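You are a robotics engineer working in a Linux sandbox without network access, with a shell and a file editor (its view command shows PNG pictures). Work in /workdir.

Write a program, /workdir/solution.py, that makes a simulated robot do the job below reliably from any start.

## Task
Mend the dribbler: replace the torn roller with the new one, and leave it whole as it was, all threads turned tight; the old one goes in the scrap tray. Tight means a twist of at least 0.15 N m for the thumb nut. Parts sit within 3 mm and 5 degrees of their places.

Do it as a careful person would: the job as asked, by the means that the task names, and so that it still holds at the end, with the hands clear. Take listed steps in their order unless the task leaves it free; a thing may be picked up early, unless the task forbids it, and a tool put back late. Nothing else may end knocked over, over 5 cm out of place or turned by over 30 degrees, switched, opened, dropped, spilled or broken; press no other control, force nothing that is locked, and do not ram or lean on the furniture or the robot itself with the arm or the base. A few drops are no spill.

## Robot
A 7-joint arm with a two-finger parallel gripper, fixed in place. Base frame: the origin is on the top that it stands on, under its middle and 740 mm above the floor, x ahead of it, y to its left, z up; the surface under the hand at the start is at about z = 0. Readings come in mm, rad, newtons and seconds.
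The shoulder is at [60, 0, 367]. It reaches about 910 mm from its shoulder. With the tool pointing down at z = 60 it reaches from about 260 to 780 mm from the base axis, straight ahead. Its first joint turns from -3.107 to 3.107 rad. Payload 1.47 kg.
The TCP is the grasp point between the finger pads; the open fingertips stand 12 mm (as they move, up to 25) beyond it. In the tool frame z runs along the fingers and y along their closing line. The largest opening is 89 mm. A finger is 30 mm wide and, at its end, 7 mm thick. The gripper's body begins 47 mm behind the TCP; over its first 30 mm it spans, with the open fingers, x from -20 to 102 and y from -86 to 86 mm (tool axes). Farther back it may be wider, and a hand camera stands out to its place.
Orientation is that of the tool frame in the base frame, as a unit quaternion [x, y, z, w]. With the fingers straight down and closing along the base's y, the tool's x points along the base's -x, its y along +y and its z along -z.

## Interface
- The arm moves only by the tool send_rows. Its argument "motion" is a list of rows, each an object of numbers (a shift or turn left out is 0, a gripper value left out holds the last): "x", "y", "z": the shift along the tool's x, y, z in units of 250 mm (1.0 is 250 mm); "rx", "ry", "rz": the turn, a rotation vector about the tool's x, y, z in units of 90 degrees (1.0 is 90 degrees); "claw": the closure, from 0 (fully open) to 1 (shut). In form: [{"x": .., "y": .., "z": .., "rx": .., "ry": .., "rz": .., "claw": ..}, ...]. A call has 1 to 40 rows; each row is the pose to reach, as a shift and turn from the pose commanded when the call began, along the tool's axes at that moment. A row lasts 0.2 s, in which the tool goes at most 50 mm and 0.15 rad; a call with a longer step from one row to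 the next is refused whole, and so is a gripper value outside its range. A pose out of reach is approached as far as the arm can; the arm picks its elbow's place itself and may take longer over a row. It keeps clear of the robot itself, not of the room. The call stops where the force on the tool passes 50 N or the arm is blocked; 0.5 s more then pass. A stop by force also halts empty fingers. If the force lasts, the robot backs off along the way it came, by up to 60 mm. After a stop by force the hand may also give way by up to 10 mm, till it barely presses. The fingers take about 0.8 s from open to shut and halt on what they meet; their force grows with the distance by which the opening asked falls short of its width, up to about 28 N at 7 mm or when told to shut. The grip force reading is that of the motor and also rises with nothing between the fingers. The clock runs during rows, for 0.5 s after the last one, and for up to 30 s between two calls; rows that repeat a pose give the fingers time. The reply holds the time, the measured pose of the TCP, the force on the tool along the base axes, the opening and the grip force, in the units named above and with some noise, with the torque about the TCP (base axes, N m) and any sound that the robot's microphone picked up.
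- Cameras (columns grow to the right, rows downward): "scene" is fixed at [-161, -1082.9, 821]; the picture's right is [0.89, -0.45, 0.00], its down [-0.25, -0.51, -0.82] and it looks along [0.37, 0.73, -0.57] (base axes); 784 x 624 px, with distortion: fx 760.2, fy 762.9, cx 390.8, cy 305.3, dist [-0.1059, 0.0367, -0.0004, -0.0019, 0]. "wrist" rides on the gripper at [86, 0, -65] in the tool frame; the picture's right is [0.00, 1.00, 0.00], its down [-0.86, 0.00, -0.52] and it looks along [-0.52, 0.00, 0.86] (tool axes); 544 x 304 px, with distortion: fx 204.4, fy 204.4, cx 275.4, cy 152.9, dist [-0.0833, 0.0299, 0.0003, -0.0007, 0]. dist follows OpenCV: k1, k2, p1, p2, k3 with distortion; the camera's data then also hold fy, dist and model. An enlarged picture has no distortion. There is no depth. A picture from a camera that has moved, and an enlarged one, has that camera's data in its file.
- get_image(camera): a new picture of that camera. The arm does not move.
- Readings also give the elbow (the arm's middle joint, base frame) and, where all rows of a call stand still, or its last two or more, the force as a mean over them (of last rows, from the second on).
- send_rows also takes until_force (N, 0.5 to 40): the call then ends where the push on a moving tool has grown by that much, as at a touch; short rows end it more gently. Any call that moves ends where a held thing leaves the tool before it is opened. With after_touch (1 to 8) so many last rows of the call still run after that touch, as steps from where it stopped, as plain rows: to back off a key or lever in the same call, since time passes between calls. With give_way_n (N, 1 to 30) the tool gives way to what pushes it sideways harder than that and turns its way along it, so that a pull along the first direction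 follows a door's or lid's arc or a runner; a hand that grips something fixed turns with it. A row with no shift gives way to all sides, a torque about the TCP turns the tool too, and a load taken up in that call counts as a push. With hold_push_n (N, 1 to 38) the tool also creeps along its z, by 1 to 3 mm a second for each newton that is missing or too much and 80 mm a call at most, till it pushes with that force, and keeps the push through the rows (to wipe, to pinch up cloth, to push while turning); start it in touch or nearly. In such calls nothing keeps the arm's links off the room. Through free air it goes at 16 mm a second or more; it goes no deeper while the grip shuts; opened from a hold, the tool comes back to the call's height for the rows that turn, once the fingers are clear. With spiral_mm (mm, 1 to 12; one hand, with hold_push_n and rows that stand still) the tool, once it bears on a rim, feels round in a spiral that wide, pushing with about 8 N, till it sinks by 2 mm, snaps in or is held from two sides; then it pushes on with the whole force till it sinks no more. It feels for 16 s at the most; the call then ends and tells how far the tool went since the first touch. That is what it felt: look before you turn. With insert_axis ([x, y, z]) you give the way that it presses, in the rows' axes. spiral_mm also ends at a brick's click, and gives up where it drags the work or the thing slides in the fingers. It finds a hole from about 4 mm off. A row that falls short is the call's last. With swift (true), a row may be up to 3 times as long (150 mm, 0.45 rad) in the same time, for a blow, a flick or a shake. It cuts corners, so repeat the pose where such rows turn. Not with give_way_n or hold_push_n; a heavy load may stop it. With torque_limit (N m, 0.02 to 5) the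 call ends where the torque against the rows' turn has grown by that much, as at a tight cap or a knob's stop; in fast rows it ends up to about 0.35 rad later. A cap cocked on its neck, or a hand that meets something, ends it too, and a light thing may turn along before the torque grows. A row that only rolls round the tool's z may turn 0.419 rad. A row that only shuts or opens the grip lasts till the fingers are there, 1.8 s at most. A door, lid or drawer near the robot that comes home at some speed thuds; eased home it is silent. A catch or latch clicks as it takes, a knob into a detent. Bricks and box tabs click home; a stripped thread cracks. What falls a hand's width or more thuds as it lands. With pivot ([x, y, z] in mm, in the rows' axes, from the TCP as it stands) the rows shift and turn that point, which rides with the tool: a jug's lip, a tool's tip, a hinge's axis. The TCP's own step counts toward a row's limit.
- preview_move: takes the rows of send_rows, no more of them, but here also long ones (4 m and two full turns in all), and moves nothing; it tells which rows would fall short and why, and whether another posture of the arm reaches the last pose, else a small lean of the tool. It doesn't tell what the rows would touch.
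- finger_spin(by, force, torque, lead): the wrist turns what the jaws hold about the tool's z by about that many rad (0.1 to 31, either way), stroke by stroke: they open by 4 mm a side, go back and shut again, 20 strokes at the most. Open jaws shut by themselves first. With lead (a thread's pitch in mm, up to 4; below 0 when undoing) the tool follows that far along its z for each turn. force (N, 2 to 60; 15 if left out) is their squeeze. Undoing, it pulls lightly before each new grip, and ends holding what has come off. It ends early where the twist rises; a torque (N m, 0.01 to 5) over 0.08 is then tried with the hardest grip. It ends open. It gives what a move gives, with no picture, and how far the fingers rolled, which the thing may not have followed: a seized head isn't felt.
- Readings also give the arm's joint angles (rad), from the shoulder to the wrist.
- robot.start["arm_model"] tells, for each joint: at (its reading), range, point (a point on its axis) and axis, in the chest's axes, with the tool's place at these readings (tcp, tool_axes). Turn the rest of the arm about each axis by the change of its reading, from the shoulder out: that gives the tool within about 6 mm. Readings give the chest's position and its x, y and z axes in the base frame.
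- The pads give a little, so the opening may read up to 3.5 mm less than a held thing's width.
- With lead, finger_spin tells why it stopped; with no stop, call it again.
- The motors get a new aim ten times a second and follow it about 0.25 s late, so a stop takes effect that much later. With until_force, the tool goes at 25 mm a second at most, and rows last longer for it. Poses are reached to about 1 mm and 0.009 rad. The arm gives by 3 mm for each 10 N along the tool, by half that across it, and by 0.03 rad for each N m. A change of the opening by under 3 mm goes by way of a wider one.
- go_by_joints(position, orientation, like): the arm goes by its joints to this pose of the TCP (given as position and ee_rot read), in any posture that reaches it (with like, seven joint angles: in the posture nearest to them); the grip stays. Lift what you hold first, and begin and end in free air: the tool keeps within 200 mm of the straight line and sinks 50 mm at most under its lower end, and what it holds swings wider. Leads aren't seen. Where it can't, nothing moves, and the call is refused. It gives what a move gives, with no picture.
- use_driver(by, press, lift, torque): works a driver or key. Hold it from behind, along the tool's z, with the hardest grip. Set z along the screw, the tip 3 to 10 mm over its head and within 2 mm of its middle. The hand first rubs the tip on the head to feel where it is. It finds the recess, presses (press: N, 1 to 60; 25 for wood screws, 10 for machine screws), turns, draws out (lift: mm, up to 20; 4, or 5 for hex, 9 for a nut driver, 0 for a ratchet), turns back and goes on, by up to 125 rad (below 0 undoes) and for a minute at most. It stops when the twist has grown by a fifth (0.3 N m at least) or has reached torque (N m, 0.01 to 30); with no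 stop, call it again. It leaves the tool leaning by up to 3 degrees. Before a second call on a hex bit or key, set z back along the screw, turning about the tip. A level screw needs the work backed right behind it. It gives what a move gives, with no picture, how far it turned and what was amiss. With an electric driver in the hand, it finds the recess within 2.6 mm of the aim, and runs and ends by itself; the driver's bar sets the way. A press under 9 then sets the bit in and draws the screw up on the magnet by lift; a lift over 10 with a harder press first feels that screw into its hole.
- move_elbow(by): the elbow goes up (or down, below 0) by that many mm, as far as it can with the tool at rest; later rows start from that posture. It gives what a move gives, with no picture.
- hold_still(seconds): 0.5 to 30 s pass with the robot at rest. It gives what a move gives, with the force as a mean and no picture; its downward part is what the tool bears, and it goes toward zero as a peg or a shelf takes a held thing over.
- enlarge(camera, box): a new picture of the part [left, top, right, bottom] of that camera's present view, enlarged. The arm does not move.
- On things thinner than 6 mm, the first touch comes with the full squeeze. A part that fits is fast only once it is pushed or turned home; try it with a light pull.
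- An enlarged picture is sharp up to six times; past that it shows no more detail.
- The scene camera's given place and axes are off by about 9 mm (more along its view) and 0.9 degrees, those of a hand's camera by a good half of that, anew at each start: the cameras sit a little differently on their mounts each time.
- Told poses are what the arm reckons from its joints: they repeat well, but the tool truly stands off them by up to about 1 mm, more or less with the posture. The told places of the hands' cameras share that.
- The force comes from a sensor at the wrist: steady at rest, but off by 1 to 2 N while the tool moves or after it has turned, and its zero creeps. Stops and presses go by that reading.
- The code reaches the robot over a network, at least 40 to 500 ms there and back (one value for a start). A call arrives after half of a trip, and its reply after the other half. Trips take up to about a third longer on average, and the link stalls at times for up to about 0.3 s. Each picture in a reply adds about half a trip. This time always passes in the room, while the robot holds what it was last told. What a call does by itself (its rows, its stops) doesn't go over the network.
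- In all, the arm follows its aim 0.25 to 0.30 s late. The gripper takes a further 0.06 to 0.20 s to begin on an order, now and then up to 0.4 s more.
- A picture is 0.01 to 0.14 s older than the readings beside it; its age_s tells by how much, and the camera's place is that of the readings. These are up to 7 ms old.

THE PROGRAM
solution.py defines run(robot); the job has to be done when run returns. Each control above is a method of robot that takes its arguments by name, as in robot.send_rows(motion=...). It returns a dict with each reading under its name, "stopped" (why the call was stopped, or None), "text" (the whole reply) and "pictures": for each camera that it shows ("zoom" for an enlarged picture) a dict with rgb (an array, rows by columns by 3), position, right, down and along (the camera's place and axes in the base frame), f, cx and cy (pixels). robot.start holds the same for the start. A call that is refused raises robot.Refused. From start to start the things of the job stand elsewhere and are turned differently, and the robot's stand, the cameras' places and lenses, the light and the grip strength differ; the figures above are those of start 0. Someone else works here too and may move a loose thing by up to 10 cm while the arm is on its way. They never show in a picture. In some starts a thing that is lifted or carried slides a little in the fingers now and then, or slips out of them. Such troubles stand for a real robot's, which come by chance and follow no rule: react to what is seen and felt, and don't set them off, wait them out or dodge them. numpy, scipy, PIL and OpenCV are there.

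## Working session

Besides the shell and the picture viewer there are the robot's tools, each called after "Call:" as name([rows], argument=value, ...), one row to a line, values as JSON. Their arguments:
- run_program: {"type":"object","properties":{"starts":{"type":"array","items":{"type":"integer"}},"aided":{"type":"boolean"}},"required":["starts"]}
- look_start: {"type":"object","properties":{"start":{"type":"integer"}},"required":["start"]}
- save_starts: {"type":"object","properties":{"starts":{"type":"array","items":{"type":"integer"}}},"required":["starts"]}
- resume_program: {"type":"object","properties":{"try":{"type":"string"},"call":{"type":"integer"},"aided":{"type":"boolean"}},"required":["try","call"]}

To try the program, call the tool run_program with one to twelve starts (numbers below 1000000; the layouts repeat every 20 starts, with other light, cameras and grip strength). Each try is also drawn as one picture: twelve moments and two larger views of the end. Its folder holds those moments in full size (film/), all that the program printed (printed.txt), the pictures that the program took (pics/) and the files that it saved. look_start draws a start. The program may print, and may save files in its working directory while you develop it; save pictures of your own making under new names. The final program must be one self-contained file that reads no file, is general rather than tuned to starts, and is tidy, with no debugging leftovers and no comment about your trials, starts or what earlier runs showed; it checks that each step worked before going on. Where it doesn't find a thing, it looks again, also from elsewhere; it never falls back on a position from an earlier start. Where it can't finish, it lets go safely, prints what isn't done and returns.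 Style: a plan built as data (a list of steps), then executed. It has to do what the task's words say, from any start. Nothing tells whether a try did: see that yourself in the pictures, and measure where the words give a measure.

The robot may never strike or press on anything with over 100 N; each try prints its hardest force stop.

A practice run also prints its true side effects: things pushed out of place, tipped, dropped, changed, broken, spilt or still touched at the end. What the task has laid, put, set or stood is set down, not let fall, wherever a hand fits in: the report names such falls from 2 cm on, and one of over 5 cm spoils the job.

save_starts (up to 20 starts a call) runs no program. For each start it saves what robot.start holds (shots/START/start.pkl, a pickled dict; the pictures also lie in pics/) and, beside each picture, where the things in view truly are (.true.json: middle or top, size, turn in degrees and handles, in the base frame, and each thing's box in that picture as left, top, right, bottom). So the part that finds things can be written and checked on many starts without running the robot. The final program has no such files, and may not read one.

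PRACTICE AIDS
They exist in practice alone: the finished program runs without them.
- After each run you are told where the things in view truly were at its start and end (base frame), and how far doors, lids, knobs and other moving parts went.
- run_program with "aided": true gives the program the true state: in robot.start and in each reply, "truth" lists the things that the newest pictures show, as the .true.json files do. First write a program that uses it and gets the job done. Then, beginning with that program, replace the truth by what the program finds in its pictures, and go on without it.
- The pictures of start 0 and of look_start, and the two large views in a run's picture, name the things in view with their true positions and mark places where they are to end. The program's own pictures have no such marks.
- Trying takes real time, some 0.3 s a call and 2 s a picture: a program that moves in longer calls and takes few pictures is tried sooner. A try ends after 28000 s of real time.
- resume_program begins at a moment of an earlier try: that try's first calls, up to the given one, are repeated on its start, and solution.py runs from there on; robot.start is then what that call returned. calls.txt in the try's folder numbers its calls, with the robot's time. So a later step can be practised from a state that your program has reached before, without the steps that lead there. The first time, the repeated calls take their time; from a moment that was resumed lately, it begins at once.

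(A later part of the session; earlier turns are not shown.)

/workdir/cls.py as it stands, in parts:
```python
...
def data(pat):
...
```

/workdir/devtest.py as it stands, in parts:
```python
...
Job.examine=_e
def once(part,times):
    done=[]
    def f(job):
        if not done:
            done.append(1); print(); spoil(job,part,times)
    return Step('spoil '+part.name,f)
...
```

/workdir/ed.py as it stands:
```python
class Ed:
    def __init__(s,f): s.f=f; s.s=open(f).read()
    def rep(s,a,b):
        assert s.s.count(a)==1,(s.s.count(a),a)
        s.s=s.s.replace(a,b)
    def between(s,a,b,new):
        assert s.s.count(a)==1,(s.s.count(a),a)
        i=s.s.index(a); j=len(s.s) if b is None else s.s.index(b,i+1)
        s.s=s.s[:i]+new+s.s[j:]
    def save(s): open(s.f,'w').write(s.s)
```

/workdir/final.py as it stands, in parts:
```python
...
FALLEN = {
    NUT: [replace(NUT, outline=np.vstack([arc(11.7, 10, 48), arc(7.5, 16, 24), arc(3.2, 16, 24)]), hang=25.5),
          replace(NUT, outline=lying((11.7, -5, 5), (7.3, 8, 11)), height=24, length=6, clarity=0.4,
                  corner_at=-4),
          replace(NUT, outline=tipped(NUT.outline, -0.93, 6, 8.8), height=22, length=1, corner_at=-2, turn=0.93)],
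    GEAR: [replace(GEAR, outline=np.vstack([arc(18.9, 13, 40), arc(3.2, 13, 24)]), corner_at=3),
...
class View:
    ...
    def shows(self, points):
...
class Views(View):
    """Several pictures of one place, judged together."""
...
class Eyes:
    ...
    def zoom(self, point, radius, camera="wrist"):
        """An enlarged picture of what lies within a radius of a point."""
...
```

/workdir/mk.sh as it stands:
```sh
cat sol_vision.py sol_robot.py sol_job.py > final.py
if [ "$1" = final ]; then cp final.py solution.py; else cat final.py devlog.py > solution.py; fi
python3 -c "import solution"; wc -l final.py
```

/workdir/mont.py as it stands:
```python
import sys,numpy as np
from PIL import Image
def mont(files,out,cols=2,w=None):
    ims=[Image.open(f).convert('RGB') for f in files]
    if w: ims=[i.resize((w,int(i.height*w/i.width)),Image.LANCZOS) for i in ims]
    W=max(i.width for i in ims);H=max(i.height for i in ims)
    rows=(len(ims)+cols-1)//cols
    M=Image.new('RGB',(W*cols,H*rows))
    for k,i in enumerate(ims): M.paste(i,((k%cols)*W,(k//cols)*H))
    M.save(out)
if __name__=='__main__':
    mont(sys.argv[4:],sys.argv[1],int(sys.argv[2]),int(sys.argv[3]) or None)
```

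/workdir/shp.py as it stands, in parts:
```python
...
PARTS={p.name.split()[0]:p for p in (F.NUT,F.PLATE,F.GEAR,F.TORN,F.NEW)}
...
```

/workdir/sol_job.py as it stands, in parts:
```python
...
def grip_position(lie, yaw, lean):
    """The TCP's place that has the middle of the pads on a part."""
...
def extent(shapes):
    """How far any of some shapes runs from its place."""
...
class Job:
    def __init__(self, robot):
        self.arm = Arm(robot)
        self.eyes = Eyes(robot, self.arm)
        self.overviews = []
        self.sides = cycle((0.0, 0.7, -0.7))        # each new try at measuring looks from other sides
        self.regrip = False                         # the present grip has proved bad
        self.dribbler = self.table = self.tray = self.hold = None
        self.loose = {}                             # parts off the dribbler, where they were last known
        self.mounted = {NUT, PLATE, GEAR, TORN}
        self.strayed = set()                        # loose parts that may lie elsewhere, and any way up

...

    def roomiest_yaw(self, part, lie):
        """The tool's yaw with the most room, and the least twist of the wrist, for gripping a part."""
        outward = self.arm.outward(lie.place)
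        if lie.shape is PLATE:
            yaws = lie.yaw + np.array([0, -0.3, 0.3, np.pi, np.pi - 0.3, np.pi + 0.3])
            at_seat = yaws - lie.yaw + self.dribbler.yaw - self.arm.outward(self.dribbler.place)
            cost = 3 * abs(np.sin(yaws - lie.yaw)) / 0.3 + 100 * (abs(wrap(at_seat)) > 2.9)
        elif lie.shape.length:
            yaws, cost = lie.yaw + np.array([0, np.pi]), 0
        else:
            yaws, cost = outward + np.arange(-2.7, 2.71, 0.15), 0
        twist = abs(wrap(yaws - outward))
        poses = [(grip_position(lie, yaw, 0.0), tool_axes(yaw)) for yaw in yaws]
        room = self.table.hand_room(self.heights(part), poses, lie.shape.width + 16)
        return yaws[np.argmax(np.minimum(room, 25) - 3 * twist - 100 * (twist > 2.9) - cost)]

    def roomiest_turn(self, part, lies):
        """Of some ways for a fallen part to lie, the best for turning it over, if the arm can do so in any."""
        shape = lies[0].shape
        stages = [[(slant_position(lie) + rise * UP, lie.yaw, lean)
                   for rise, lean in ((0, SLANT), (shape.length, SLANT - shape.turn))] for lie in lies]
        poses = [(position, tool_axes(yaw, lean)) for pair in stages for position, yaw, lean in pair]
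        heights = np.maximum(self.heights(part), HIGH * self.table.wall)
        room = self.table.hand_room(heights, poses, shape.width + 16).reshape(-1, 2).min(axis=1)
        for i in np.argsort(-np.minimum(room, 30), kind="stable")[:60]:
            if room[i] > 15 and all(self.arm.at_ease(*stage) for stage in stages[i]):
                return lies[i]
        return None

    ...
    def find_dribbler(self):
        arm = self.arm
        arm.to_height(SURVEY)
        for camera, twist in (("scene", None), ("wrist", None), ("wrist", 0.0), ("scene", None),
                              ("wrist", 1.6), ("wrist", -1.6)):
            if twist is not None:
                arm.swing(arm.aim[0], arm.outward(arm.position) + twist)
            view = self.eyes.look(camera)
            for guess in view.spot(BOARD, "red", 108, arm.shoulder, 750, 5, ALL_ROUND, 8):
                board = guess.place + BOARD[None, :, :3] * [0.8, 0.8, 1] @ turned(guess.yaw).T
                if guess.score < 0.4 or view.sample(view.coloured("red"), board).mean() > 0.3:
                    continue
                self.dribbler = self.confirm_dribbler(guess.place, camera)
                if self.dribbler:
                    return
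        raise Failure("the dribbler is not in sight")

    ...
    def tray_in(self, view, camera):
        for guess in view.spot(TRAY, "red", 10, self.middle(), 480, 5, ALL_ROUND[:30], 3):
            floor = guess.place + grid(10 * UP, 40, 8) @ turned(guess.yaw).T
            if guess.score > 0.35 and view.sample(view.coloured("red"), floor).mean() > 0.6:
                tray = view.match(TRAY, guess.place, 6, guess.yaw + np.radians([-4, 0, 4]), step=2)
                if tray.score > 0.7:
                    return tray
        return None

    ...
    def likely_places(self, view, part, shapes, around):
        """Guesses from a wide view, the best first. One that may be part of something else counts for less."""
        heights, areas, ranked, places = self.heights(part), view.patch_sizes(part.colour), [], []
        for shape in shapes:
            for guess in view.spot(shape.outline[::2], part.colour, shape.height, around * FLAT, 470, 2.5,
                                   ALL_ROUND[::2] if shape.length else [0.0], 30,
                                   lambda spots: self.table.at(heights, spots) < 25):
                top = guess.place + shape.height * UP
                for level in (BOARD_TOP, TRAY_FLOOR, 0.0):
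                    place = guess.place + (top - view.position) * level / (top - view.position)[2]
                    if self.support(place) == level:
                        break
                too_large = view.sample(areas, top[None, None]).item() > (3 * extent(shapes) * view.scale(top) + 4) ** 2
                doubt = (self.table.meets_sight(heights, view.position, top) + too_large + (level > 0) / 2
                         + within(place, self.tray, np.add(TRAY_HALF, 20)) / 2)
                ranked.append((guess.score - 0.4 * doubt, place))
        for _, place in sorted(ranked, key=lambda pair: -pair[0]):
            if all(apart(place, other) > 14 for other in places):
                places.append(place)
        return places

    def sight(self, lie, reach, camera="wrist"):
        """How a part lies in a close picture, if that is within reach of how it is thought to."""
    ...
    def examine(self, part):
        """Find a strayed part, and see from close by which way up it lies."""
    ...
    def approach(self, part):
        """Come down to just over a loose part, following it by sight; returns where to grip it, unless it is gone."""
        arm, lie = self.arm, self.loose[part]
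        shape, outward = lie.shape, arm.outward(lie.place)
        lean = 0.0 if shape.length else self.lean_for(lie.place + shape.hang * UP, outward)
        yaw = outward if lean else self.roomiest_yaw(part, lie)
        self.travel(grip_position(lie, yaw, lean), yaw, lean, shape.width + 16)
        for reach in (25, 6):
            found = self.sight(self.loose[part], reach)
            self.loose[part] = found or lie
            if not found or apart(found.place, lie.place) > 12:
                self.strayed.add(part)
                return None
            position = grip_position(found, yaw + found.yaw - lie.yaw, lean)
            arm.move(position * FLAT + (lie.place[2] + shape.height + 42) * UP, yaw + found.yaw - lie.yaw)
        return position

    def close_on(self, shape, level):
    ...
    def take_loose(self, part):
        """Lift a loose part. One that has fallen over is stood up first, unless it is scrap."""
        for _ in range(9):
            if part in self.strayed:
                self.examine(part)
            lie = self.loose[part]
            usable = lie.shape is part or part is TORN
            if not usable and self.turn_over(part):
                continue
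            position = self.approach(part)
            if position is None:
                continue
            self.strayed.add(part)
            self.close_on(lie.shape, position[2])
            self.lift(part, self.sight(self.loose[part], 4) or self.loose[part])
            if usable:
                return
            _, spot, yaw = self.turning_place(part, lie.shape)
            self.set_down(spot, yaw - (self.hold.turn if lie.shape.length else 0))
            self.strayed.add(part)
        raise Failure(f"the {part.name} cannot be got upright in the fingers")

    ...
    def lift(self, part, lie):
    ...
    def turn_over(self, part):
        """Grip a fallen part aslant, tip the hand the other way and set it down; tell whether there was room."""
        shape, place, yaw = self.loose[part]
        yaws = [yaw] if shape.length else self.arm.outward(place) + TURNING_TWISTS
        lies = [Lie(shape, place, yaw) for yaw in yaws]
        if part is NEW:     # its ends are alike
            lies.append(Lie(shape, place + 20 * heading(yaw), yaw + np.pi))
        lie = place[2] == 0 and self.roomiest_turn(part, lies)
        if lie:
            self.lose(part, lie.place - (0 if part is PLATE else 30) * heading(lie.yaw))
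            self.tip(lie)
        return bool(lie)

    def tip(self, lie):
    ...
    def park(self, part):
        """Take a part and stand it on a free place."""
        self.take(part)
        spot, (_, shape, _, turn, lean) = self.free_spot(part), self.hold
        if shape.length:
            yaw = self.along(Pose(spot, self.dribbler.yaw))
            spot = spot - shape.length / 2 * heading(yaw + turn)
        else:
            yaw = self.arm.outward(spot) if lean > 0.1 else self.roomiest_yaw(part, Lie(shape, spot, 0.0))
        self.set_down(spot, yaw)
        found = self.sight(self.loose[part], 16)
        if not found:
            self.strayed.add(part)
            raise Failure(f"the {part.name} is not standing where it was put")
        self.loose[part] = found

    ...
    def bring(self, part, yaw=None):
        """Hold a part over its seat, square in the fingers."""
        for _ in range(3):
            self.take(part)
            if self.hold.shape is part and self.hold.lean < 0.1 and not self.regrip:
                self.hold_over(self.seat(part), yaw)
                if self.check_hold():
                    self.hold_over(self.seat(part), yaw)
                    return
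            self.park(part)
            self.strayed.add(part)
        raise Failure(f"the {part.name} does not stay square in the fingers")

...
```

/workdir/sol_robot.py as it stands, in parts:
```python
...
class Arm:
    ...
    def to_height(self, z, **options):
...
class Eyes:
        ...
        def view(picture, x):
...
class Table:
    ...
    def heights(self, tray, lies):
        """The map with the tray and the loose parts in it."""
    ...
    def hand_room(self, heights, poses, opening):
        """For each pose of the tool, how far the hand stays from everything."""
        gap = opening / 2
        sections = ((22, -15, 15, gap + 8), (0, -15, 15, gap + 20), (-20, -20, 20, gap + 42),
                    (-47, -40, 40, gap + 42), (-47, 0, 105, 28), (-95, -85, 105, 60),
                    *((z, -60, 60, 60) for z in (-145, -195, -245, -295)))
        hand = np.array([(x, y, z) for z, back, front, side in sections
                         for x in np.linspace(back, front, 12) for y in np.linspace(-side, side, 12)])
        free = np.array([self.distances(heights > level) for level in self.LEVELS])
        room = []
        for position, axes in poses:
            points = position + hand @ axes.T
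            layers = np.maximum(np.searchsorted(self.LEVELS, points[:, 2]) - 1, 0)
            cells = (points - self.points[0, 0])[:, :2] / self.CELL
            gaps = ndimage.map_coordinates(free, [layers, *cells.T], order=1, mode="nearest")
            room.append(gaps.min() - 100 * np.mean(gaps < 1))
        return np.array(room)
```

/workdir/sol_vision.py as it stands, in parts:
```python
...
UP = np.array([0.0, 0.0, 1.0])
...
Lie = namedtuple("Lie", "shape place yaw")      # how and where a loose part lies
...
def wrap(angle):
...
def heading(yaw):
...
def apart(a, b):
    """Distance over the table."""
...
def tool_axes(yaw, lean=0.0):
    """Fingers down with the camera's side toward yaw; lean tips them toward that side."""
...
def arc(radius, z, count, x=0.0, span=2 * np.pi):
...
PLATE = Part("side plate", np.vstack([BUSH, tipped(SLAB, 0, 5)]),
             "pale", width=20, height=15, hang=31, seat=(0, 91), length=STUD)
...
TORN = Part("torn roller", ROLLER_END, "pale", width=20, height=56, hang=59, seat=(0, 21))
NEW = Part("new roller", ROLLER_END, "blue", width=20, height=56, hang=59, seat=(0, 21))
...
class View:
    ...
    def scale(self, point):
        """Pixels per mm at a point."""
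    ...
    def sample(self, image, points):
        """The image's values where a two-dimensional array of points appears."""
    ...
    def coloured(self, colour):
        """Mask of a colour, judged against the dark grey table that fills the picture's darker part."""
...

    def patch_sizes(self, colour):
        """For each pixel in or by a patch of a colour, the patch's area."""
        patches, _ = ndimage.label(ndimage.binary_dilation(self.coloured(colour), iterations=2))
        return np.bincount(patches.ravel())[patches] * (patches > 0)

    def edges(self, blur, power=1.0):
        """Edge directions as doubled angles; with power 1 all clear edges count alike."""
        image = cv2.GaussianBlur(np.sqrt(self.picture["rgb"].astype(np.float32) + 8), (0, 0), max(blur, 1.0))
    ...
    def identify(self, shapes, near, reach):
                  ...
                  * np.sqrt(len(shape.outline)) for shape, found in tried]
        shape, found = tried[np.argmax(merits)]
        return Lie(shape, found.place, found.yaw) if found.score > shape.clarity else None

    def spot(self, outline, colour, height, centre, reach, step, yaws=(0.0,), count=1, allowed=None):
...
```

```bash
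cd /workdir; python3 show.py 028_start450 636 678 nut | cut -c1-170 | grep -v 'look_round';  python3 show.py 028_start456 288 308 torn new | cut -c1-190 | grep -v 'look_round'
```

```text
636 approach.travel.right_elbow [53.9, -495.4, 154.9] w 59.6 F [-1, 2, 0] Tz -0.04 j7 1.9  thumb[51, -496, 8]y-91t0 
637 take_loose.approach.travel [51.1, -495.7, 155.1] w 39.6 F [-1, 0, 0] Tz -0.02 j7 -0.0  thumb[51, -496, 8]y-91t0 
638 approach.sight.zoom thumb[51, -496, 8]y-91t0
639 take.take_loose.approach [51.0, -495.0, 57.9] w 39.6 F [0, 0, 0] Tz -0.02 j7 -0.0  thumb[51, -496, 8]y-91t0 
640 approach.sight.zoom thumb[51, -496, 8]y-91t0
641 take.take_loose.approach [51.0, -495.0, 57.8] w 39.6 F [-1, 0, 0] Tz -0.02 j7 -0.0  thumb[51, -496, 8]y-91t0 
642 close_on.feel_to.to_height [51.2, -494.9, 29.6] w 39.6 F [0, 0, 0] Tz 0.01 j7 -0.0  thumb[51, -496, 8]y-91t0 
643 take_loose.close_on.grip [51.1, -494.8, 29.5] w 24.1 F [0, 0, 0] Tz 0.01 j7 -0.0  thumb[51, -496, 8]y-91t0 
644 take_loose.sight.zoom thumb[51, -496, 8]y-91t0
645 take_loose.lift.to_height [51.9, -494.3, 159.4] w 24.1 F [0, 0, 0] Tz 0.01 j7 -0.0  thumb[52, -495, 138]y-91t0 
646 bring.hold_over.travel [212.1, -379.0, 159.5] w 0.0 F [0, 0, 0] Tz 0.0 j7 -2.0 STOP thumb[158, -415, 8]y-127t180 ['heard: thud']
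653 search.view_from_above.travel [211.6, -378.9, 300.6] w 59.9 F [-1, 0, 0] Tz 0.0 j7 0.0  thumb[158, -415, 8]y-127t180 
654 search.view_from_above.look thumb[158, -415, 8]y-127t180
655 search.finder.zoom thumb[158, -415, 8]y-127t180
662 _e.tilt_of.rest [156.7, -415.2, 155.2] w 59.9 F [0, 2, 0] Tz -0.03 j7 1.8  thumb[158, -415, 8]y-127t180 
663 take_loose.approach.travel [157.1, -415.4, 154.9] w 40.0 F [0, 0, 0] Tz 0.0 j7 0.1  thumb[158, -415, 8]y-127t180 
664 approach.sight.zoom thumb[158, -415, 8]y-127t180
665 take.take_loose.approach [157.1, -415.3, 58.6] w 40.0 F [0, 0, 0] Tz 0.0 j7 -0.1  thumb[158, -415, 8]y-127t180 
666 approach.sight.zoom thumb[158, -415, 8]y-127t180
667 take.take_loose.approach [157.5, -415.5, 58.3] w 40.0 F [0, 0, 0] Tz 0.0 j7 -0.1  thumb[158, -415, 8]y-127t180 
668 close_on.feel_to.to_height [157.2, -415.1, 36.3] w 40.0 F [0, 0, 1] Tz 0.0 j7 -0.1 STOP thumb[158, -415, 8]y-127t180 
669 recover.open [157.1, -415.0, 36.1] w 52.2 F [0, 0, 0] Tz 0.0 j7 -0.1  thumb[158, -415, 8]y-127t180 
670 recover.to_height [157.1, -414.5, 154.9] w 52.2 F [0, 0, 0] Tz -0.01 j7 0.0  thumb[158, -415, 8]y-127t180 
677 _e.tilt_of.rest [157.3, -414.8, 155.0] w 59.9 F [0, 2, 0] Tz -0.02 j7 1.8  thumb[158, -415, 8]y-127t180 
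678 take_loose.approach.travel [157.2, -415.4, 154.6] w 40.0 F [0, 0, 0] Tz 0.0 j7 0.0  thumb[158, -415, 8]y-127t180 
290 _e.tilt_of.rest [296.2, -284.7, 155.8] w 60.0 F [0, 0, 0] Tz 0.0 j7 2.0  new[254, -252, 10]y-139t90 torn[298, -274, 10]y-50t90 
291 turn_over.tip.travel [287.2, -285.9, 154.9] w 36.1 F [0, 0, -1] Tz 0.0 j7 -0.2  new[254, -252, 10]y-139t90 torn[298, -274, 10]y-50t90 
292 turn_over.tip.travel [283.2, -286.4, 155.3] w 36.1 F [1, -1, -1] Tz 0.01 j7 -1.0  new[254, -252, 10]y-139t90 torn[298, -274, 10]y-50t90 
293 take_loose.turn_over.tip [283.1, -286.9, 154.9] w 36.1 F [1, -1, -1] Tz 0.19 j7 -1.7  new[254, -252, 10]y-139t90 torn[298, -274, 10]y-50t90 
294 turn_over.tip.to_height [283.5, -286.6, 55.2] w 36.1 F [1, -1, -1] Tz 0.14 j7 -1.8  new[254, -252, 10]y-139t90 torn[298, -274, 10]y-50t90 
295 tip.feel_to.to_height [284.1, -285.7, 39.0] w 36.1 F [0, 0, 0] Tz -0.01 j7 -1.8 STOP new[255, -251, 10]y-139t90 torn[298, -274, 10]y-50t90 
296 turn_over.tip.open [283.8, -285.9, 39.0] w 36.1 F [0, 0, 0] Tz -0.01 j7 -1.8  new[255, -252, 10]y-139t90 torn[298, -274, 10]y-50t90 
297 turn_over.tip.to_height [283.0, -286.8, 154.8] w 36.1 F [0, 0, 0] Tz -0.02 j7 -1.7  new[254, -252, 10]y-139t90 torn[298, -274, 10]y-50t90 
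298 take_loose.turn_over.tip [283.2, -286.5, 155.3] w 36.1 F [0, 1, 0] Tz -0.01 j7 -1.0  new[254, -252, 10]y-139t90 torn[298, -274, 10]y-50t90 
299 recover.open [283.2, -286.5, 155.6] w 47.9 F [0, 1, 0] Tz -0.02 j7 -1.0  new[254, -252, 10]y-139t90 torn[298, -274, 10]y-50t90 
307 _e.tilt_of.rest [267.8, -299.4, 154.9] w 60.0 F [-1, 0, 1] Tz -0.03 j7 2.0  new[254, -252, 10]y-139t90 torn[298, -274, 10]y-50t90 
308 turn_over.tip.travel [278.7, -290.5, 154.4] w 36.1 F [0, 0, 0] Tz 0.0 j7 -0.4  new[254, -252, 10]y-139t90 torn[298, -274, 10]y-50t90 
```

```bash
cd /workdir; cat > e15.py <<'E'
from ed import Ed
e=Ed('sol_vision.py')
e.rep('''        shape, found = tried[np.argmax(merits)]
        return Lie(shape, found.place, found.yaw) if found.score > shape.clarity else None
''','''        shape, (place, yaw, score) = tried[np.argmax(merits)]
        core = place + np.linspace(0, shape.length * heading(yaw) + shape.height * UP, 12)
        blue = self.share("blue", core[None]) > 0.2       # only its colour tells one roller from the other
        return Lie(shape, place, yaw) if score > shape.clarity and blue == (shape.colour == "blue") else None
''')
e.rep('''    def patch_sizes(self, colour):''','''    def share(self, colour, points):
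        """The share of a two-dimensional array of points that shows a colour."""
        return self.sample(self.coloured(colour), points).mean()

    def patch_sizes(self, colour):''')
e.rep('''    def edges(self, blur, power=1.0):
        return [view''','''    def share(self, colour, points):
        return np.mean([view.share(colour, points) for view in self.views])

    def edges(self, blur, power=1.0):
        return [view''')
e.save()
e=Ed('sol_job.py')
e.rep('''view.sample(view.coloured("red"), board).mean() > 0.3''','''view.share("red", board) > 0.3''')
e.rep('''view.sample(view.coloured("red"), floor).mean() > 0.6''','''view.share("red", floor) > 0.6''')
e.rep('''                too_large = view.sample(areas, top[None, None]).item() > (3 * extent(shapes) * view.scale(top) + 4) ** 2
''','''                span = np.sqrt(view.sample(areas, top[None, None]).item()) - 4
                too_large = part.colour != "pale" and span > 3 * extent(shapes) * view.scale(top)
''')
e.rep('''        self.regrip = False                         # the present grip has proved bad
''','''        self.regrip = False                         # the present grip is not good enough for fitting
        self.balked = []                            # yaws at which the hand failed to get a loose part
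''')
e.between('''    def roomiest_yaw(self, part, lie):''','''    def roomiest_turn(''','''    def roomiest_grip(self, part, lie):
        """The tool's yaw for gripping a part, and how far off the middle it has to grip to have room."""
        outward = self.arm.outward(lie.place)
        if lie.shape is PLATE:
            yaws = lie.yaw + np.array([0, -0.3, 0.3, np.pi, np.pi - 0.3, np.pi + 0.3])
            at_seat = yaws - lie.yaw + self.dribbler.yaw - self.arm.outward(self.dribbler.place)
            cost = 3 * abs(np.sin(yaws - lie.yaw)) / 0.3 + 100 * (abs(wrap(at_seat)) > 2.9)
        elif lie.shape.length:
            yaws, cost = lie.yaw + np.array([0, np.pi]), 0
        else:
            yaws, cost = outward + np.arange(-2.7, 2.71, 0.15), 0
        twist = abs(wrap(yaws - outward))
        cost += 3 * twist + 100 * (twist > 2.9) + 20 * sum(abs(np.sin(yaws - yaw)) < 0.25 for yaw in self.balked)
        shifts = np.array([0, -8, 8])
        poses = [(grip_position(lie, yaw, 0.0) + shift * heading(yaw), tool_axes(yaw))
                 for yaw in yaws for shift in shifts]
        room = self.table.hand_room(self.heights(part), poses, lie.shape.width + 16).reshape(len(yaws), -1)
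        merit = np.minimum(room, 25) - 40 * (room < 4) - 2 * abs(shifts) - cost[:, None]
        best = np.unravel_index(merit.argmax(), merit.shape)
        return yaws[best[0]], shifts[best[1]]

''')
e.rep('''        yaw = outward if lean else self.roomiest_yaw(part, lie)
''','''        yaw, shift = (outward, 0) if lean else self.roomiest_grip(part, lie)
''')
e.rep('''            position = grip_position(found, yaw + found.yaw - lie.yaw, lean)
''','''            position = grip_position(found, yaw + found.yaw - lie.yaw, lean) + shift * heading(yaw)
''')
e.rep('''self.roomiest_yaw(part, Lie(shape, spot, 0.0))''','''self.roomiest_grip(part, Lie(shape, spot, 0.0))[0]''')
e.between('''        """Lift a loose part. One that''','''            _, spot, yaw = self.turning_place''','''        """Lift a loose part. One that has fallen over is stood up first, in a freer place if need be."""
        for _ in range(9):
            if part in self.strayed:
                self.examine(part)
            lie = self.loose[part]
            if lie.shape is not part and not self.balked and self.turn_over(part):
                continue
            position = self.approach(part)
            if position is None:
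                continue
            self.strayed.add(part)
            self.balked.append(self.arm.yaw)
            self.close_on(lie.shape, position[2])
            self.lift(part, self.sight(self.loose[part], 4) or self.loose[part])
            if lie.shape is part:
                return
''')
e.rep('''        self.regrip = False
        if part in self.mounted:
            if arm.to_height(PIN''','''        self.regrip, self.balked = arm.lean > 0.1 or apart(lie.place, arm.position) > 5, []
        if part in self.mounted:
            if arm.to_height(PIN''')
e.rep('''        if part is NEW:     # its ends are alike''','''        if part in (TORN, NEW):     # a roller's ends are alike''')
e.rep('''            self.tip(lie)
''','''            self.balked = [lie.yaw]
            self.tip(lie)
            self.balked = []
''')
e.rep('''            if self.hold.shape is part and self.hold.lean < 0.1 and not self.regrip:''','''            if self.hold.shape is part and not self.regrip:''')
e.save()
e=Ed('sol_robot.py')
e.rep('''gaps.min() - 100 * np.mean(gaps < 1)''','''gaps.min() - 0.3 * np.sum(gaps < 1)''')
e.save()
E
python3 e15.py; sh mk.sh; cat cls.py; cat shp.py | head -30
```

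```text
1399 final.py
import sys,glob,json,time,cv2,numpy as np
import final as F
from shp import view,draw,PARTS
def data(pat):
    for d in sorted(glob.glob(pat)):
        try: S=[json.loads(l) for l in open(d+'/states.txt')]
        except: continue
        for s in S:
            fs=sorted(f for f in glob.glob(d+'/p*look_round*png') if int(f.split('/p')[-1].split('_')[0])<=s['n'])[-3:]
            yield d,s,[view(f)[0] for f in fs]
if __name__=='__main__':
  for d,s,views in data(sys.argv[1]):
    part=PARTS[s['name'].split()[0]]; shapes=[part]+F.FALLEN[part]; t=time.time()
    near=np.array(s['place'])+[5,-7,0]
    shape,f=F.Views(views).identify(shapes,near,20); best=shapes.index(shape)
    ey=np.degrees(F.wrap(f.yaw-s['yaw'])) if shape.length else 0
    if 'roller' in s['name']: ey=(ey+90)%180-90
    single=[round(float(v.match(shape.outline,f.place,6,f.yaw+shape.yaws(12)).score),2) for v in views]
    print(d[-3:],s['name'][:5],s['idx'],'t',s['tilt'],'OK ' if best==s['idx'] and abs(ey)<25 else 'BAD %d'%best,'q',round(float(f.score),2),single,np.round(f.place-s['place'],1)[:2],round(ey))
import sys,glob,json,cv2,numpy as np
import final as F
from vis0 import load
def view(f):
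    p,T,pos,ax=load(f); j=json.load(open(f[:-4]+'.json'))
    return F.View(p,np.array(j['fix'])),T
def draw(v,outline,place,yaw,img,col=(0,255,0),k=2):
    ax=F.turned(yaw); pts,ways=outline[:,:3]@ax.T,outline[:,3:6]@ax.T
    aside=np.cross(ways,place+pts-v.position); pts=pts+outline[:,6:]*aside/np.linalg.norm(aside,axis=1,keepdims=True)
    for u in v.project(place+pts): cv2.circle(img,(int(round((u[0]+.5)*k)),int(round((u[1]+.5)*k))),2,col,-1)
PARTS={p.name.split()[0]:p for p in (F.NUT,F.PLATE,F.GEAR,F.TORN,F.NEW)}
if __name__=='__main__':
    d=sys.argv[1]; ims=[]
    for a in sys.argv[2:]:
        n,name,idx=a.split(':'); f=glob.glob(f'runs/{d}/p{int(n):03d}*png')[0]
        v,T=view(f); part=PARTS[name]; c=np.array(T[part.name]['centre'],float); shapes=[part]+F.FALLEN[part]
        R=[v.match(s.outline,c*F.FLAT,30 if part is F.PLATE else 14,F.ALL_ROUND if s.length else [0.],1.3) for s in shapes]
        print(n,name,idx,c,[round(float(r.score),2) for r in R],np.round(R[int(idx)].place-c,1)[:2],round(np.degrees(R[int(idx)].yaw)))
        img=cv2.resize(v.picture['rgb'][:,:,::-1],None,fx=2,fy=2,interpolation=cv2.INTER_CUBIC)
        draw(v,shapes[int(idx)].outline,R[int(idx)].place,R[int(idx)].yaw,img)
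        w=img.shape[1]; ims.append(cv2.resize(img[:,w//2-img.shape[0]//2-20:w//2+img.shape[0]//2+20],(520,490)))
    while len(ims)%3: ims.append(ims[0]*0)
    cv2.imwrite('m.png',np.vstack([np.hstack(ims[i:i+3]) for i in range(0,len(ims),3)]))
```

```bash
cd /workdir; cat > blu.py <<'E'
import glob,json,numpy as np,final as F
from cls import data,PARTS
from shp import view
out={}
for d,s,views in data('runs/0*'):
    part=PARTS[s['name'].split()[0]]; shape=([part]+F.FALLEN[part])[s['idx']]
    core=np.array(s['place'])+np.linspace(0,shape.length*F.heading(s['yaw'])+shape.height*F.UP,12)
    out.setdefault((s['name'],s['idx']),[]).append(round(float(F.Views(views).share('blue',core[None])),2))
for k,v in out.items(): print(k,v)
R=[]
for f in sorted(glob.glob('runs/02[478]*/p0[23]*search_part*zoom.png'))+sorted(glob.glob('runs/027*/p*approach.sight.zoom.png')):
    v,T=view(f); t=T.get('new roller')
    if t and t['tilt']==0 and v.shows(np.array(t['centre'])) :
        core=np.array(t['centre'])*F.FLAT+np.linspace(0,56*F.UP,12); R.append((round(float(v.share('blue',core[None])),2),f.split('/')[1][4:]+f.split('/')[2][:4]))
print(len(R),sorted(R)[:14])
E
python3 blu.py
```

```text
('thumb nut', 0) [0.0, 0.0, 0.0, 0.0, 0.0, 0.0, 0.0]
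('thumb nut', 2) [0.0, 0.0, 0.0, 0.0, 0.0, 0.0]
('thumb nut', 1) [0.0, 0.0, 0.0]
('thumb nut', 3) [0.0, 0.0, 0.0, 0.0]
('side plate', 0) [0.0, 0.0, 0.0, 0.0]
('side plate', 2) [0.0, 0.0, 0.0, 0.0]
('drive gear', 0) [0.0, 0.0, 0.0, 0.0]
('drive gear', 2) [0.0, 0.0, 0.0, 0.0]
('drive gear', 1) [0.0, 0.0]
('torn roller', 0) [0.0, 0.0]
('torn roller', 1) [0.0, 0.0]
('new roller', 0) [0.75, 0.76]
('new roller', 1) [1.0, 1.0]
46 [(0.0, 'start428p026'), (0.0, 'start429p027'), (0.01, 'start232p026'), (0.07, 'start408p026'), (0.46, 'start420p026'), (0.5, 'start238p154'), (0.5, 'start406p163'), (0.5, 'start420p221'), (0.5, 'start424p156'), (0.5, 'start428p156'), (0.5, 'start429p178'), (0.5, 'start433p154'), (0.5, 'start434p158'), (0.5, 'start435p154')]
```

```bash
cd /workdir; python3 mont.py m.png 4 400 runs/027_start428/p026*.png runs/027_start429/p027*.png runs/024_start232/p026*.png runs/024_start408/p026*.png runs/027_start420/p026*.png runs/027_start238/p154*.png runs/028_start456/p171*.png runs/028_start456/p287*.png
```

```text
(no output)
```

View /workdir/m.png

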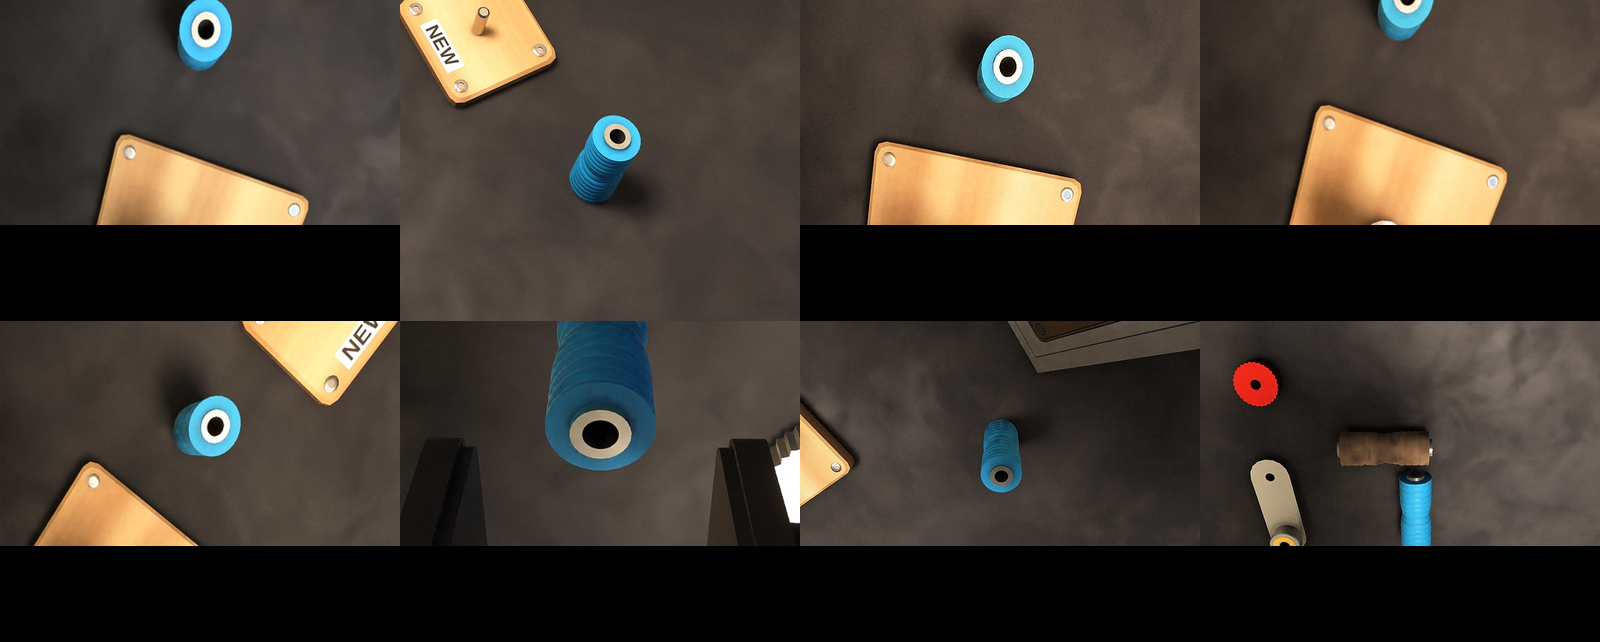

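```bash
cd /workdir; cat > e16.py <<'E'
from ed import Ed
e=Ed('sol_vision.py')
e.rep('''        core = place + np.linspace(0, shape.length * heading(yaw) + shape.height * UP, 12)
        blue = self.share("blue", core[None]) > 0.2       # only its colour tells one roller from the other
''','''        body = place + np.linspace(0, shape.length * heading(yaw) + shape.height * UP, 12)[:, None] + arc(8, 0, 8)[:, :3]
        blue = self.share("blue", body) > 0.25      # only the colour tells one roller from the other
''')
e.save()
E
python3 e16.py; sh mk.sh; sed -i "s/core\[None\]/core[:,None]+F.arc(8,0,8)[:,:3]/g" blu.py; python3 blu.py; sed -i 's/^def once(part,times):/def once(part,times):/' devtest.py; cat devtest.py >> solution.py
```

```text
1399 final.py
('thumb nut', 0) [0.0, 0.0, 0.0, 0.0, 0.0, 0.0, 0.0]
('thumb nut', 2) [0.0, 0.0, 0.0, 0.0, 0.0, 0.0]
('thumb nut', 1) [0.0, 0.0, 0.0]
('thumb nut', 3) [0.0, 0.0, 0.0, 0.0]
('side plate', 0) [0.0, 0.0, 0.0, 0.0]
('side plate', 2) [0.0, 0.0, 0.0, 0.0]
('drive gear', 0) [0.0, 0.0, 0.0, 0.0]
('drive gear', 2) [0.0, 0.0, 0.0, 0.0]
('drive gear', 1) [0.0, 0.0]
('torn roller', 0) [0.0, 0.0]
('torn roller', 1) [0.0, 0.0]
('new roller', 0) [0.92, 0.92]
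('new roller', 1) [0.98, 0.97]
46 [(0.44, 'start429p027'), (0.54, 'start408p026'), (0.59, 'start406p163'), (0.59, 'start420p221'), (0.61, 'start428p156'), (0.61, 'start434p158'), (0.62, 'start429p178'), (0.65, 'start424p156'), (0.65, 'start435p154'), (0.65, 'start437p323'), (0.66, 'start238p154'), (0.66, 'start433p154'), (0.66, 'start456p027'), (0.75, 'start408p028')]
```

Call:
run_program(starts=[441,450,456,463,468,474], aided=true)

```text
start 441: the program ran to its end; ended at 1567 s after 847 calls; force stops 0; side effects: none; picture: runs/029_start441/film.png
truly, at the start (base frame, mm): new roller middle [430.0, -73.0, 28.0], turned -117.0 degrees; drive gear middle [385.0, -145.0, 84.0], turned -45.0 degrees; side plate middle [402.0, -162.0, 98.0], turned -45.0 degrees; thumb nut middle [419.0, -179.0, 104.0], turned -45.0 degrees; torn roller middle [385.0, -145.0, 49.0], turned -45.0 degrees; scrap tray top [313.0, -30.0, 4.0], turned -64.0 degrees; scrap tray middle [313.0, -30.0, 15.0], turned -64.0 degrees; leaflet middle [550.0, 50.0, 133.0], turned -51.0 degrees
truly, at the end (base frame, mm): new roller middle [385.0, -145.0, 49.0], turned 57.0 degrees; drive gear middle [386.0, -145.0, 84.0], turned -177.0 degrees; side plate middle [403.0, -161.0, 98.0], turned -45.0 degrees; thumb nut middle [419.0, -179.0, 104.0], turned -113.0 degrees; torn roller middle [339.0, -29.0, 32.0], turned -83.0 degrees; scrap tray top [313.0, -30.0, 4.0], turned -64.0 degrees; scrap tray middle [313.0, -30.0, 15.0], turned -64.0 degrees; leaflet middle [550.0, 50.0, 133.0], turned -51.0 degrees

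spoiled torn roller [(90, [279, -384, 10])]; ex 1 true [90] n 176; ex 1 true [90] n 200; ex 0 true [0] n 221; 
spoiled new roller [(90, [282, -383, 10])]; ex 1 true [90] n 288; ex 1 true [90] n 312; ex 0 true [0] n 333; 
spoiled drive gear [(180, [339, -428, 7])]; ex 1 true [180] n 413; ex 2 true [90] n 434; ex 2 true [90] n 457; ex 0 true [0] n 478; 
spoiled side plate [(169, [302, -355, 5])]; ex 2 true [169] n 539; ex 2 true [169] n 565; ex 0 true [0] n 586; ex 0 true [0] n 609; 
spoiled thumb nut [(180, [317, -351, 8])]; ex 1 true [180] n 686; ex 2 true [90] n 708; ex 2 true [90] n 731; ex 0 true [0] n 752; The dribbler is mended and the torn roller is in the scrap tray.
t 1567.1 calls 847

start 450: the program ran to its end; ended at 1451 s after 774 calls; force stops 0; side effects: none; picture: runs/029_start450/film.png
truly, at the start (base frame, mm): new roller middle [82.0, -473.0, 28.0], turned -166.0 degrees; drive gear middle [220.0, -325.0, 84.0], turned -90.0 degrees; side plate middle [220.0, -349.0, 98.0], turned -90.0 degrees; thumb nut middle [220.0, -373.0, 104.0], turned -90.0 degrees; torn roller middle [220.0, -325.0, 49.0], turned -90.0 degrees; scrap tray top [167.0, -173.0, 4.0], turned -67.0 degrees; leaflet middle [381.0, -471.0, 133.0], turned -94.0 degrees; scrap tray middle [167.0, -173.0, 15.0], turned -67.0 degrees
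truly, at the end (base frame, mm): new roller middle [220.0, -325.0, 49.0], turned -60.0 degrees; drive gear middle [220.0, -325.0, 84.0], turned -123.0 degrees; side plate middle [220.0, -349.0, 98.0], turned -90.0 degrees; thumb nut middle [220.0, -373.0, 104.0], turned -61.0 degrees; torn roller middle [185.0, -202.0, 32.0], turned -154.0 degrees; scrap tray top [167.0, -173.0, 4.0], turned -67.0 degrees; leaflet middle [381.0, -471.0, 133.0], turned -94.0 degrees; scrap tray middle [167.0, -173.0, 15.0], turned -67.0 degrees

spoiled torn roller [(90, [72, -579, 10])]; ex 1 true [90] n 186; ex 1 true [90] n 211; ex 0 true [180] n 231; 
spoiled new roller [(90, [56, -524, 10])]; ex 1 true [90] n 295; ex 1 true [90] n 319; ex 0 true [180] n 339; 
spoil drive gear: a pose is out of reach
ex 2 true [90] n 402; ex 2 true [90] n 426; ex 0 true [0] n 447; 
spoil side plate: the part slipped out of the fingers
draw back: the arm was stopped: stopped in row 1: the held thing left the tool; the commanded pose is now the measured one
ex 0 true [0] n 485; ex 0 true [0] n 513; fit the side plate: the part slipped out of the fingers
ex 0 true [0] n 539; 
spoiled thumb nut [(180, [26, -427, 8])]; ex 1 true [180] n 617; ex 2 true [90] n 638; ex 2 true [90] n 662; ex 0 true [0] n 683; The dribbler is mended and the torn roller is in the scrap tray.
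t 1450.7 calls 774

start 456: the program ran to its end; ended at 1485 s after 844 calls; force stops 0; side effects: none; picture: runs/029_start456/film.png
truly, at the start (base frame, mm): new roller middle [648.0, -145.0, 28.0], turned -27.0 degrees; drive gear middle [456.0, -145.0, 84.0], turned -45.0 degrees; side plate middle [473.0, -162.0, 98.0], turned -45.0 degrees; thumb nut middle [490.0, -179.0, 104.0], turned -45.0 degrees; torn roller middle [456.0, -145.0, 49.0], turned -45.0 degrees; scrap tray top [404.0, 1.0, 4.0], turned -21.0 degrees; scrap tray middle [404.0, 1.0, 15.0], turned -21.0 degrees; leaflet middle [587.0, 115.0, 133.0], turned -47.0 degrees
truly, at the end (base frame, mm): new roller middle [456.0, -145.0, 49.0], turned -112.0 degrees; drive gear middle [456.0, -145.0, 84.0], turned 12.0 degrees; side plate middle [474.0, -162.0, 98.0], turned -45.0 degrees; thumb nut middle [490.0, -179.0, 104.0], turned 92.0 degrees; torn roller middle [404.0, 0.0, 32.0], turned -77.0 degrees; scrap tray top [404.0, 1.0, 4.0], turned -21.0 degrees; scrap tray middle [404.0, 1.0, 15.0], turned -21.0 degrees; leaflet middle [587.0, 115.0, 133.0], turned -47.0 degrees

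spoiled torn roller [(90, [274, -307, 10])]; ex 1 true [90] n 176; ex 1 true [90] n 200; ex 0 true [0] n 223; 
spoiled new roller [(90, [271, -303, 10])]; ex 1 true [90] n 292; ex 1 true [90] n 316; ex 0 true [180] n 336; 
spoiled drive gear [(180, [389, -371, 7])]; ex 1 true [180] n 414; ex 2 true [90] n 435; ex 2 true [90] n 449; ex 2 true [90] n 472; ex 0 true [0] n 492; 
spoiled side plate [(169, [438, -362, 5])]; ex 2 true [169] n 554; ex 2 true [169] n 580; ex 0 true [0] n 600; 
spoiled thumb nut [(90, [347, -350, 12])]; ex 2 true [90] n 679; ex 2 true [90] n 703; ex 0 true [0] n 726; tighten the thumb nut: the nut still gave way under the twist
The dribbler is mended and the torn roller is in the scrap tray.
t 1485.1 calls 844

start 463: the program ran to its end; ended at 1528 s after 792 calls; force stops 0; side effects: none; picture: runs/029_start463/film.png
truly, at the start (base frame, mm): new roller middle [422.0, -195.0, 28.0], turned 142.0 degrees; drive gear middle [421.0, -39.0, 84.0], turned -45.0 degrees; side plate middle [438.0, -56.0, 98.0], turned -45.0 degrees; thumb nut middle [455.0, -73.0, 104.0], turned -45.0 degrees; torn roller middle [421.0, -39.0, 49.0], turned -45.0 degrees; scrap tray top [291.0, 121.0, 4.0], turned -82.0 degrees; leaflet middle [586.0, 158.0, 133.0], turned -47.0 degrees; scrap tray middle [291.0, 121.0, 15.0], turned -82.0 degrees
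truly, at the end (base frame, mm): new roller middle [421.0, -38.0, 49.0], turned -152.0 degrees; drive gear middle [421.0, -38.0, 84.0], turned -40.0 degrees; side plate middle [438.0, -56.0, 98.0], turned -45.0 degrees; thumb nut middle [455.0, -73.0, 104.0], turned 101.0 degrees; torn roller middle [306.0, 131.0, 32.0], turned 62.0 degrees; scrap tray top [291.0, 121.0, 4.0], turned -82.0 degrees; leaflet middle [586.0, 158.0, 133.0], turned -47.0 degrees; scrap tray middle [291.0, 121.0, 15.0], turned -82.0 degrees
lay the drive gear aside: the part slipped out of the fingers
draw back: the arm was stopped: stopped in row 2: the held thing left the tool; the commanded pose is now the measured one
ex 0 true [0] n 139; 
spoiled torn roller [(90, [371, -355, 10])]; ex 1 true [90] n 198; ex 0 true [180] n 218; 
spoiled new roller [(90, [371, -357, 10])]; ex 1 true [90] n 283; ex 0 true [180] n 303; 
spoiled drive gear [(180, [332, -276, 7])]; ex 1 true [180] n 380; ex 1 true [180] n 403; ex 2 true [90] n 424; ex 2 true [90] n 447; ex 0 true [0] n 469; 
spoiled side plate [(169, [395, -280, 5])]; ex 2 true [169] n 535; ex 2 true [169] n 560; fit the side plate: the part slipped out of the fingers
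ex 0 true [0] n 579; 
spoiled thumb nut [(180, [425, -235, 8])]; ex 1 true [180] n 658; ex 2 true [90] n 679; ex 0 true [0] n 701; The dribbler is mended and the torn roller is in the scrap tray.
t 1527.9 calls 792

start 468: the program ran to its end; ended at 1753 s after 905 calls; force stops 6, the hardest at 87 N; side effects: none; picture: runs/029_start468/film.png
truly, at the start (base frame, mm): new roller middle [194.0, -470.0, 28.0], turned -135.0 degrees; drive gear middle [170.0, -325.0, 84.0], turned -90.0 degrees; side plate middle [170.0, -349.0, 98.0], turned -90.0 degrees; thumb nut middle [170.0, -373.0, 104.0], turned -90.0 degrees; torn roller middle [170.0, -325.0, 49.0], turned -90.0 degrees; scrap tray top [176.0, -166.0, 4.0], turned -79.0 degrees; leaflet middle [451.0, -329.0, 133.0], turned -103.0 degrees; scrap tray middle [176.0, -166.0, 15.0], turned -79.0 degrees
truly, at the end (base frame, mm): new roller middle [170.0, -325.0, 49.0], turned 151.0 degrees; drive gear middle [170.0, -325.0, 84.0], turned 147.0 degrees; side plate middle [170.0, -349.0, 98.0], turned -90.0 degrees; thumb nut middle [170.0, -373.0, 104.0], turned 159.0 degrees; torn roller middle [18.0, -554.0, 10.0], turned -72.0 degrees; scrap tray top [176.0, -166.0, 4.0], turned -79.0 degrees; scrap tray middle [176.0, -166.0, 15.0], turned -79.0 degrees; leaflet middle [451.0, -329.0, 133.0], turned -103.0 degrees

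spoiled torn roller [(90, [18, -554, 10])]; put the torn roller in the scrap tray: the arm was stopped: stopped in row 7: the force on the tool passed its limit at 50 N (the readings are from after the stop); the commanded pose is now the measured one
put the torn roller in the scrap tray: the arm was stopped: stopped in row 3: the force on the tool passed its limit at 87 N (the readings are from after the stop); the commanded pose is now the measured one
put the torn roller in the scrap tray: the arm was stopped: stopped in row 2: the force on the tool passed its limit at 50 N (the readings are from after the stop); the commanded pose is now the measured one
put the torn roller in the scrap tray: the arm was stopped: stopped in row 2: the force on the tool passed its limit at 50 N (the readings are from after the stop); the commanded pose is now the measured one
put the torn roller in the scrap tray: the arm was stopped: stopped in row 2: the force on the tool passed its limit at 50 N (the readings are from after the stop); the commanded pose is now the measured one
put the torn roller in the scrap tray: the arm was stopped: stopped in row 3: the force on the tool passed its limit at 80 N (the readings are from after the stop); the commanded pose is now the measured one

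spoil new roller: the fingers closed to 0 mm instead of 20 mm
ex 1 true [90] n 217; ex 1 true [90] n 247; fit the new roller: the new roller did not come to rest at the expected height
ex 1 true [90] n 275; ex 1 true [90] n 299; ex 0 true [180] n 319; 
spoiled drive gear [(180, [-57, -507, 7])]; ex 1 true [180] n 413; ex 2 true [90] n 434; ex 2 true [90] n 457; ex 0 true [0] n 478; 
spoiled side plate [(169, [5, -444, 5])]; ex 2 true [169] n 541; ex 2 true [169] n 566; ex 0 true [0] n 586; 
spoiled thumb nut [(180, [-27, -420, 8])]; ex 1 true [180] n 663; ex 2 true [90] n 684; ex 2 true [90] n 709; ex 0 true [0] n 730; tighten the thumb nut: the nut still gave way under the twist
tighten the thumb nut: the nut still gave way under the twist
tighten the thumb nut: the nut still gave way under the twist
tighten the thumb nut: the nut still gave way under the twist
tighten the thumb nut: the nut still gave way under the twist
tighten the thumb nut: the nut still gave way under the twist
Not done: put the torn roller in the scrap tray; tighten the thumb nut; check the dribbler with the hand clear
t 1752.7 calls 905

start 474: the program ran to its end; ended at 1396 s after 750 calls; force stops 0; side effects: none; picture: runs/029_start474/film.png
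truly, at the start (base frame, mm): new roller middle [452.0, -31.0, 28.0], turned -68.0 degrees; drive gear middle [375.0, 170.0, 84.0], turned 0.0 degrees; side plate middle [399.0, 170.0, 98.0], turned 0.0 degrees; thumb nut middle [423.0, 170.0, 104.0], turned 0.0 degrees; torn roller middle [375.0, 170.0, 49.0], turned 0.0 degrees; scrap tray top [227.0, 184.0, 4.0], turned 7.0 degrees; leaflet middle [352.0, 384.0, 133.0], turned -1.0 degrees; scrap tray middle [227.0, 184.0, 15.0], turned 7.0 degrees
truly, at the end (base frame, mm): new roller middle [375.0, 170.0, 49.0], turned -12.0 degrees; drive gear middle [375.0, 170.0, 84.0], turned 43.0 degrees; side plate middle [399.0, 170.0, 98.0], turned 0.0 degrees; thumb nut middle [423.0, 170.0, 104.0], turned 89.0 degrees; torn roller middle [245.0, 209.0, 32.0], turned -49.0 degrees; scrap tray top [227.0, 184.0, 4.0], turned 7.0 degrees; leaflet middle [352.0, 384.0, 133.0], turned -1.0 degrees; scrap tray middle [227.0, 184.0, 15.0], turned 7.0 degrees

spoiled torn roller [(90, [621, 19, 10])]; ex 1 true [90] n 186; ex 0 true [180] n 207; 
spoiled new roller [(90, [618, 20, 10])]; ex 1 true [90] n 271; ex 0 true [180] n 291; 
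spoil drive gear: a pose is out of reach
ex 2 true [90] n 356; ex 2 true [90] n 381; ex 0 true [0] n 402; 
spoiled side plate [(169, [493, 13, 5])]; ex 2 true [169] n 465; ex 2 true [169] n 490; ex 0 true [0] n 511; 
spoiled thumb nut [(90, [515, -41, 12])]; ex 2 true [90] n 588; ex 2 true [90] n 611; ex 0 true [0] n 632; tighten the thumb nut: the nut still gave way under the twist
The dribbler is mended and the torn roller is in the scrap tray.
t 1395.7 calls 750
```

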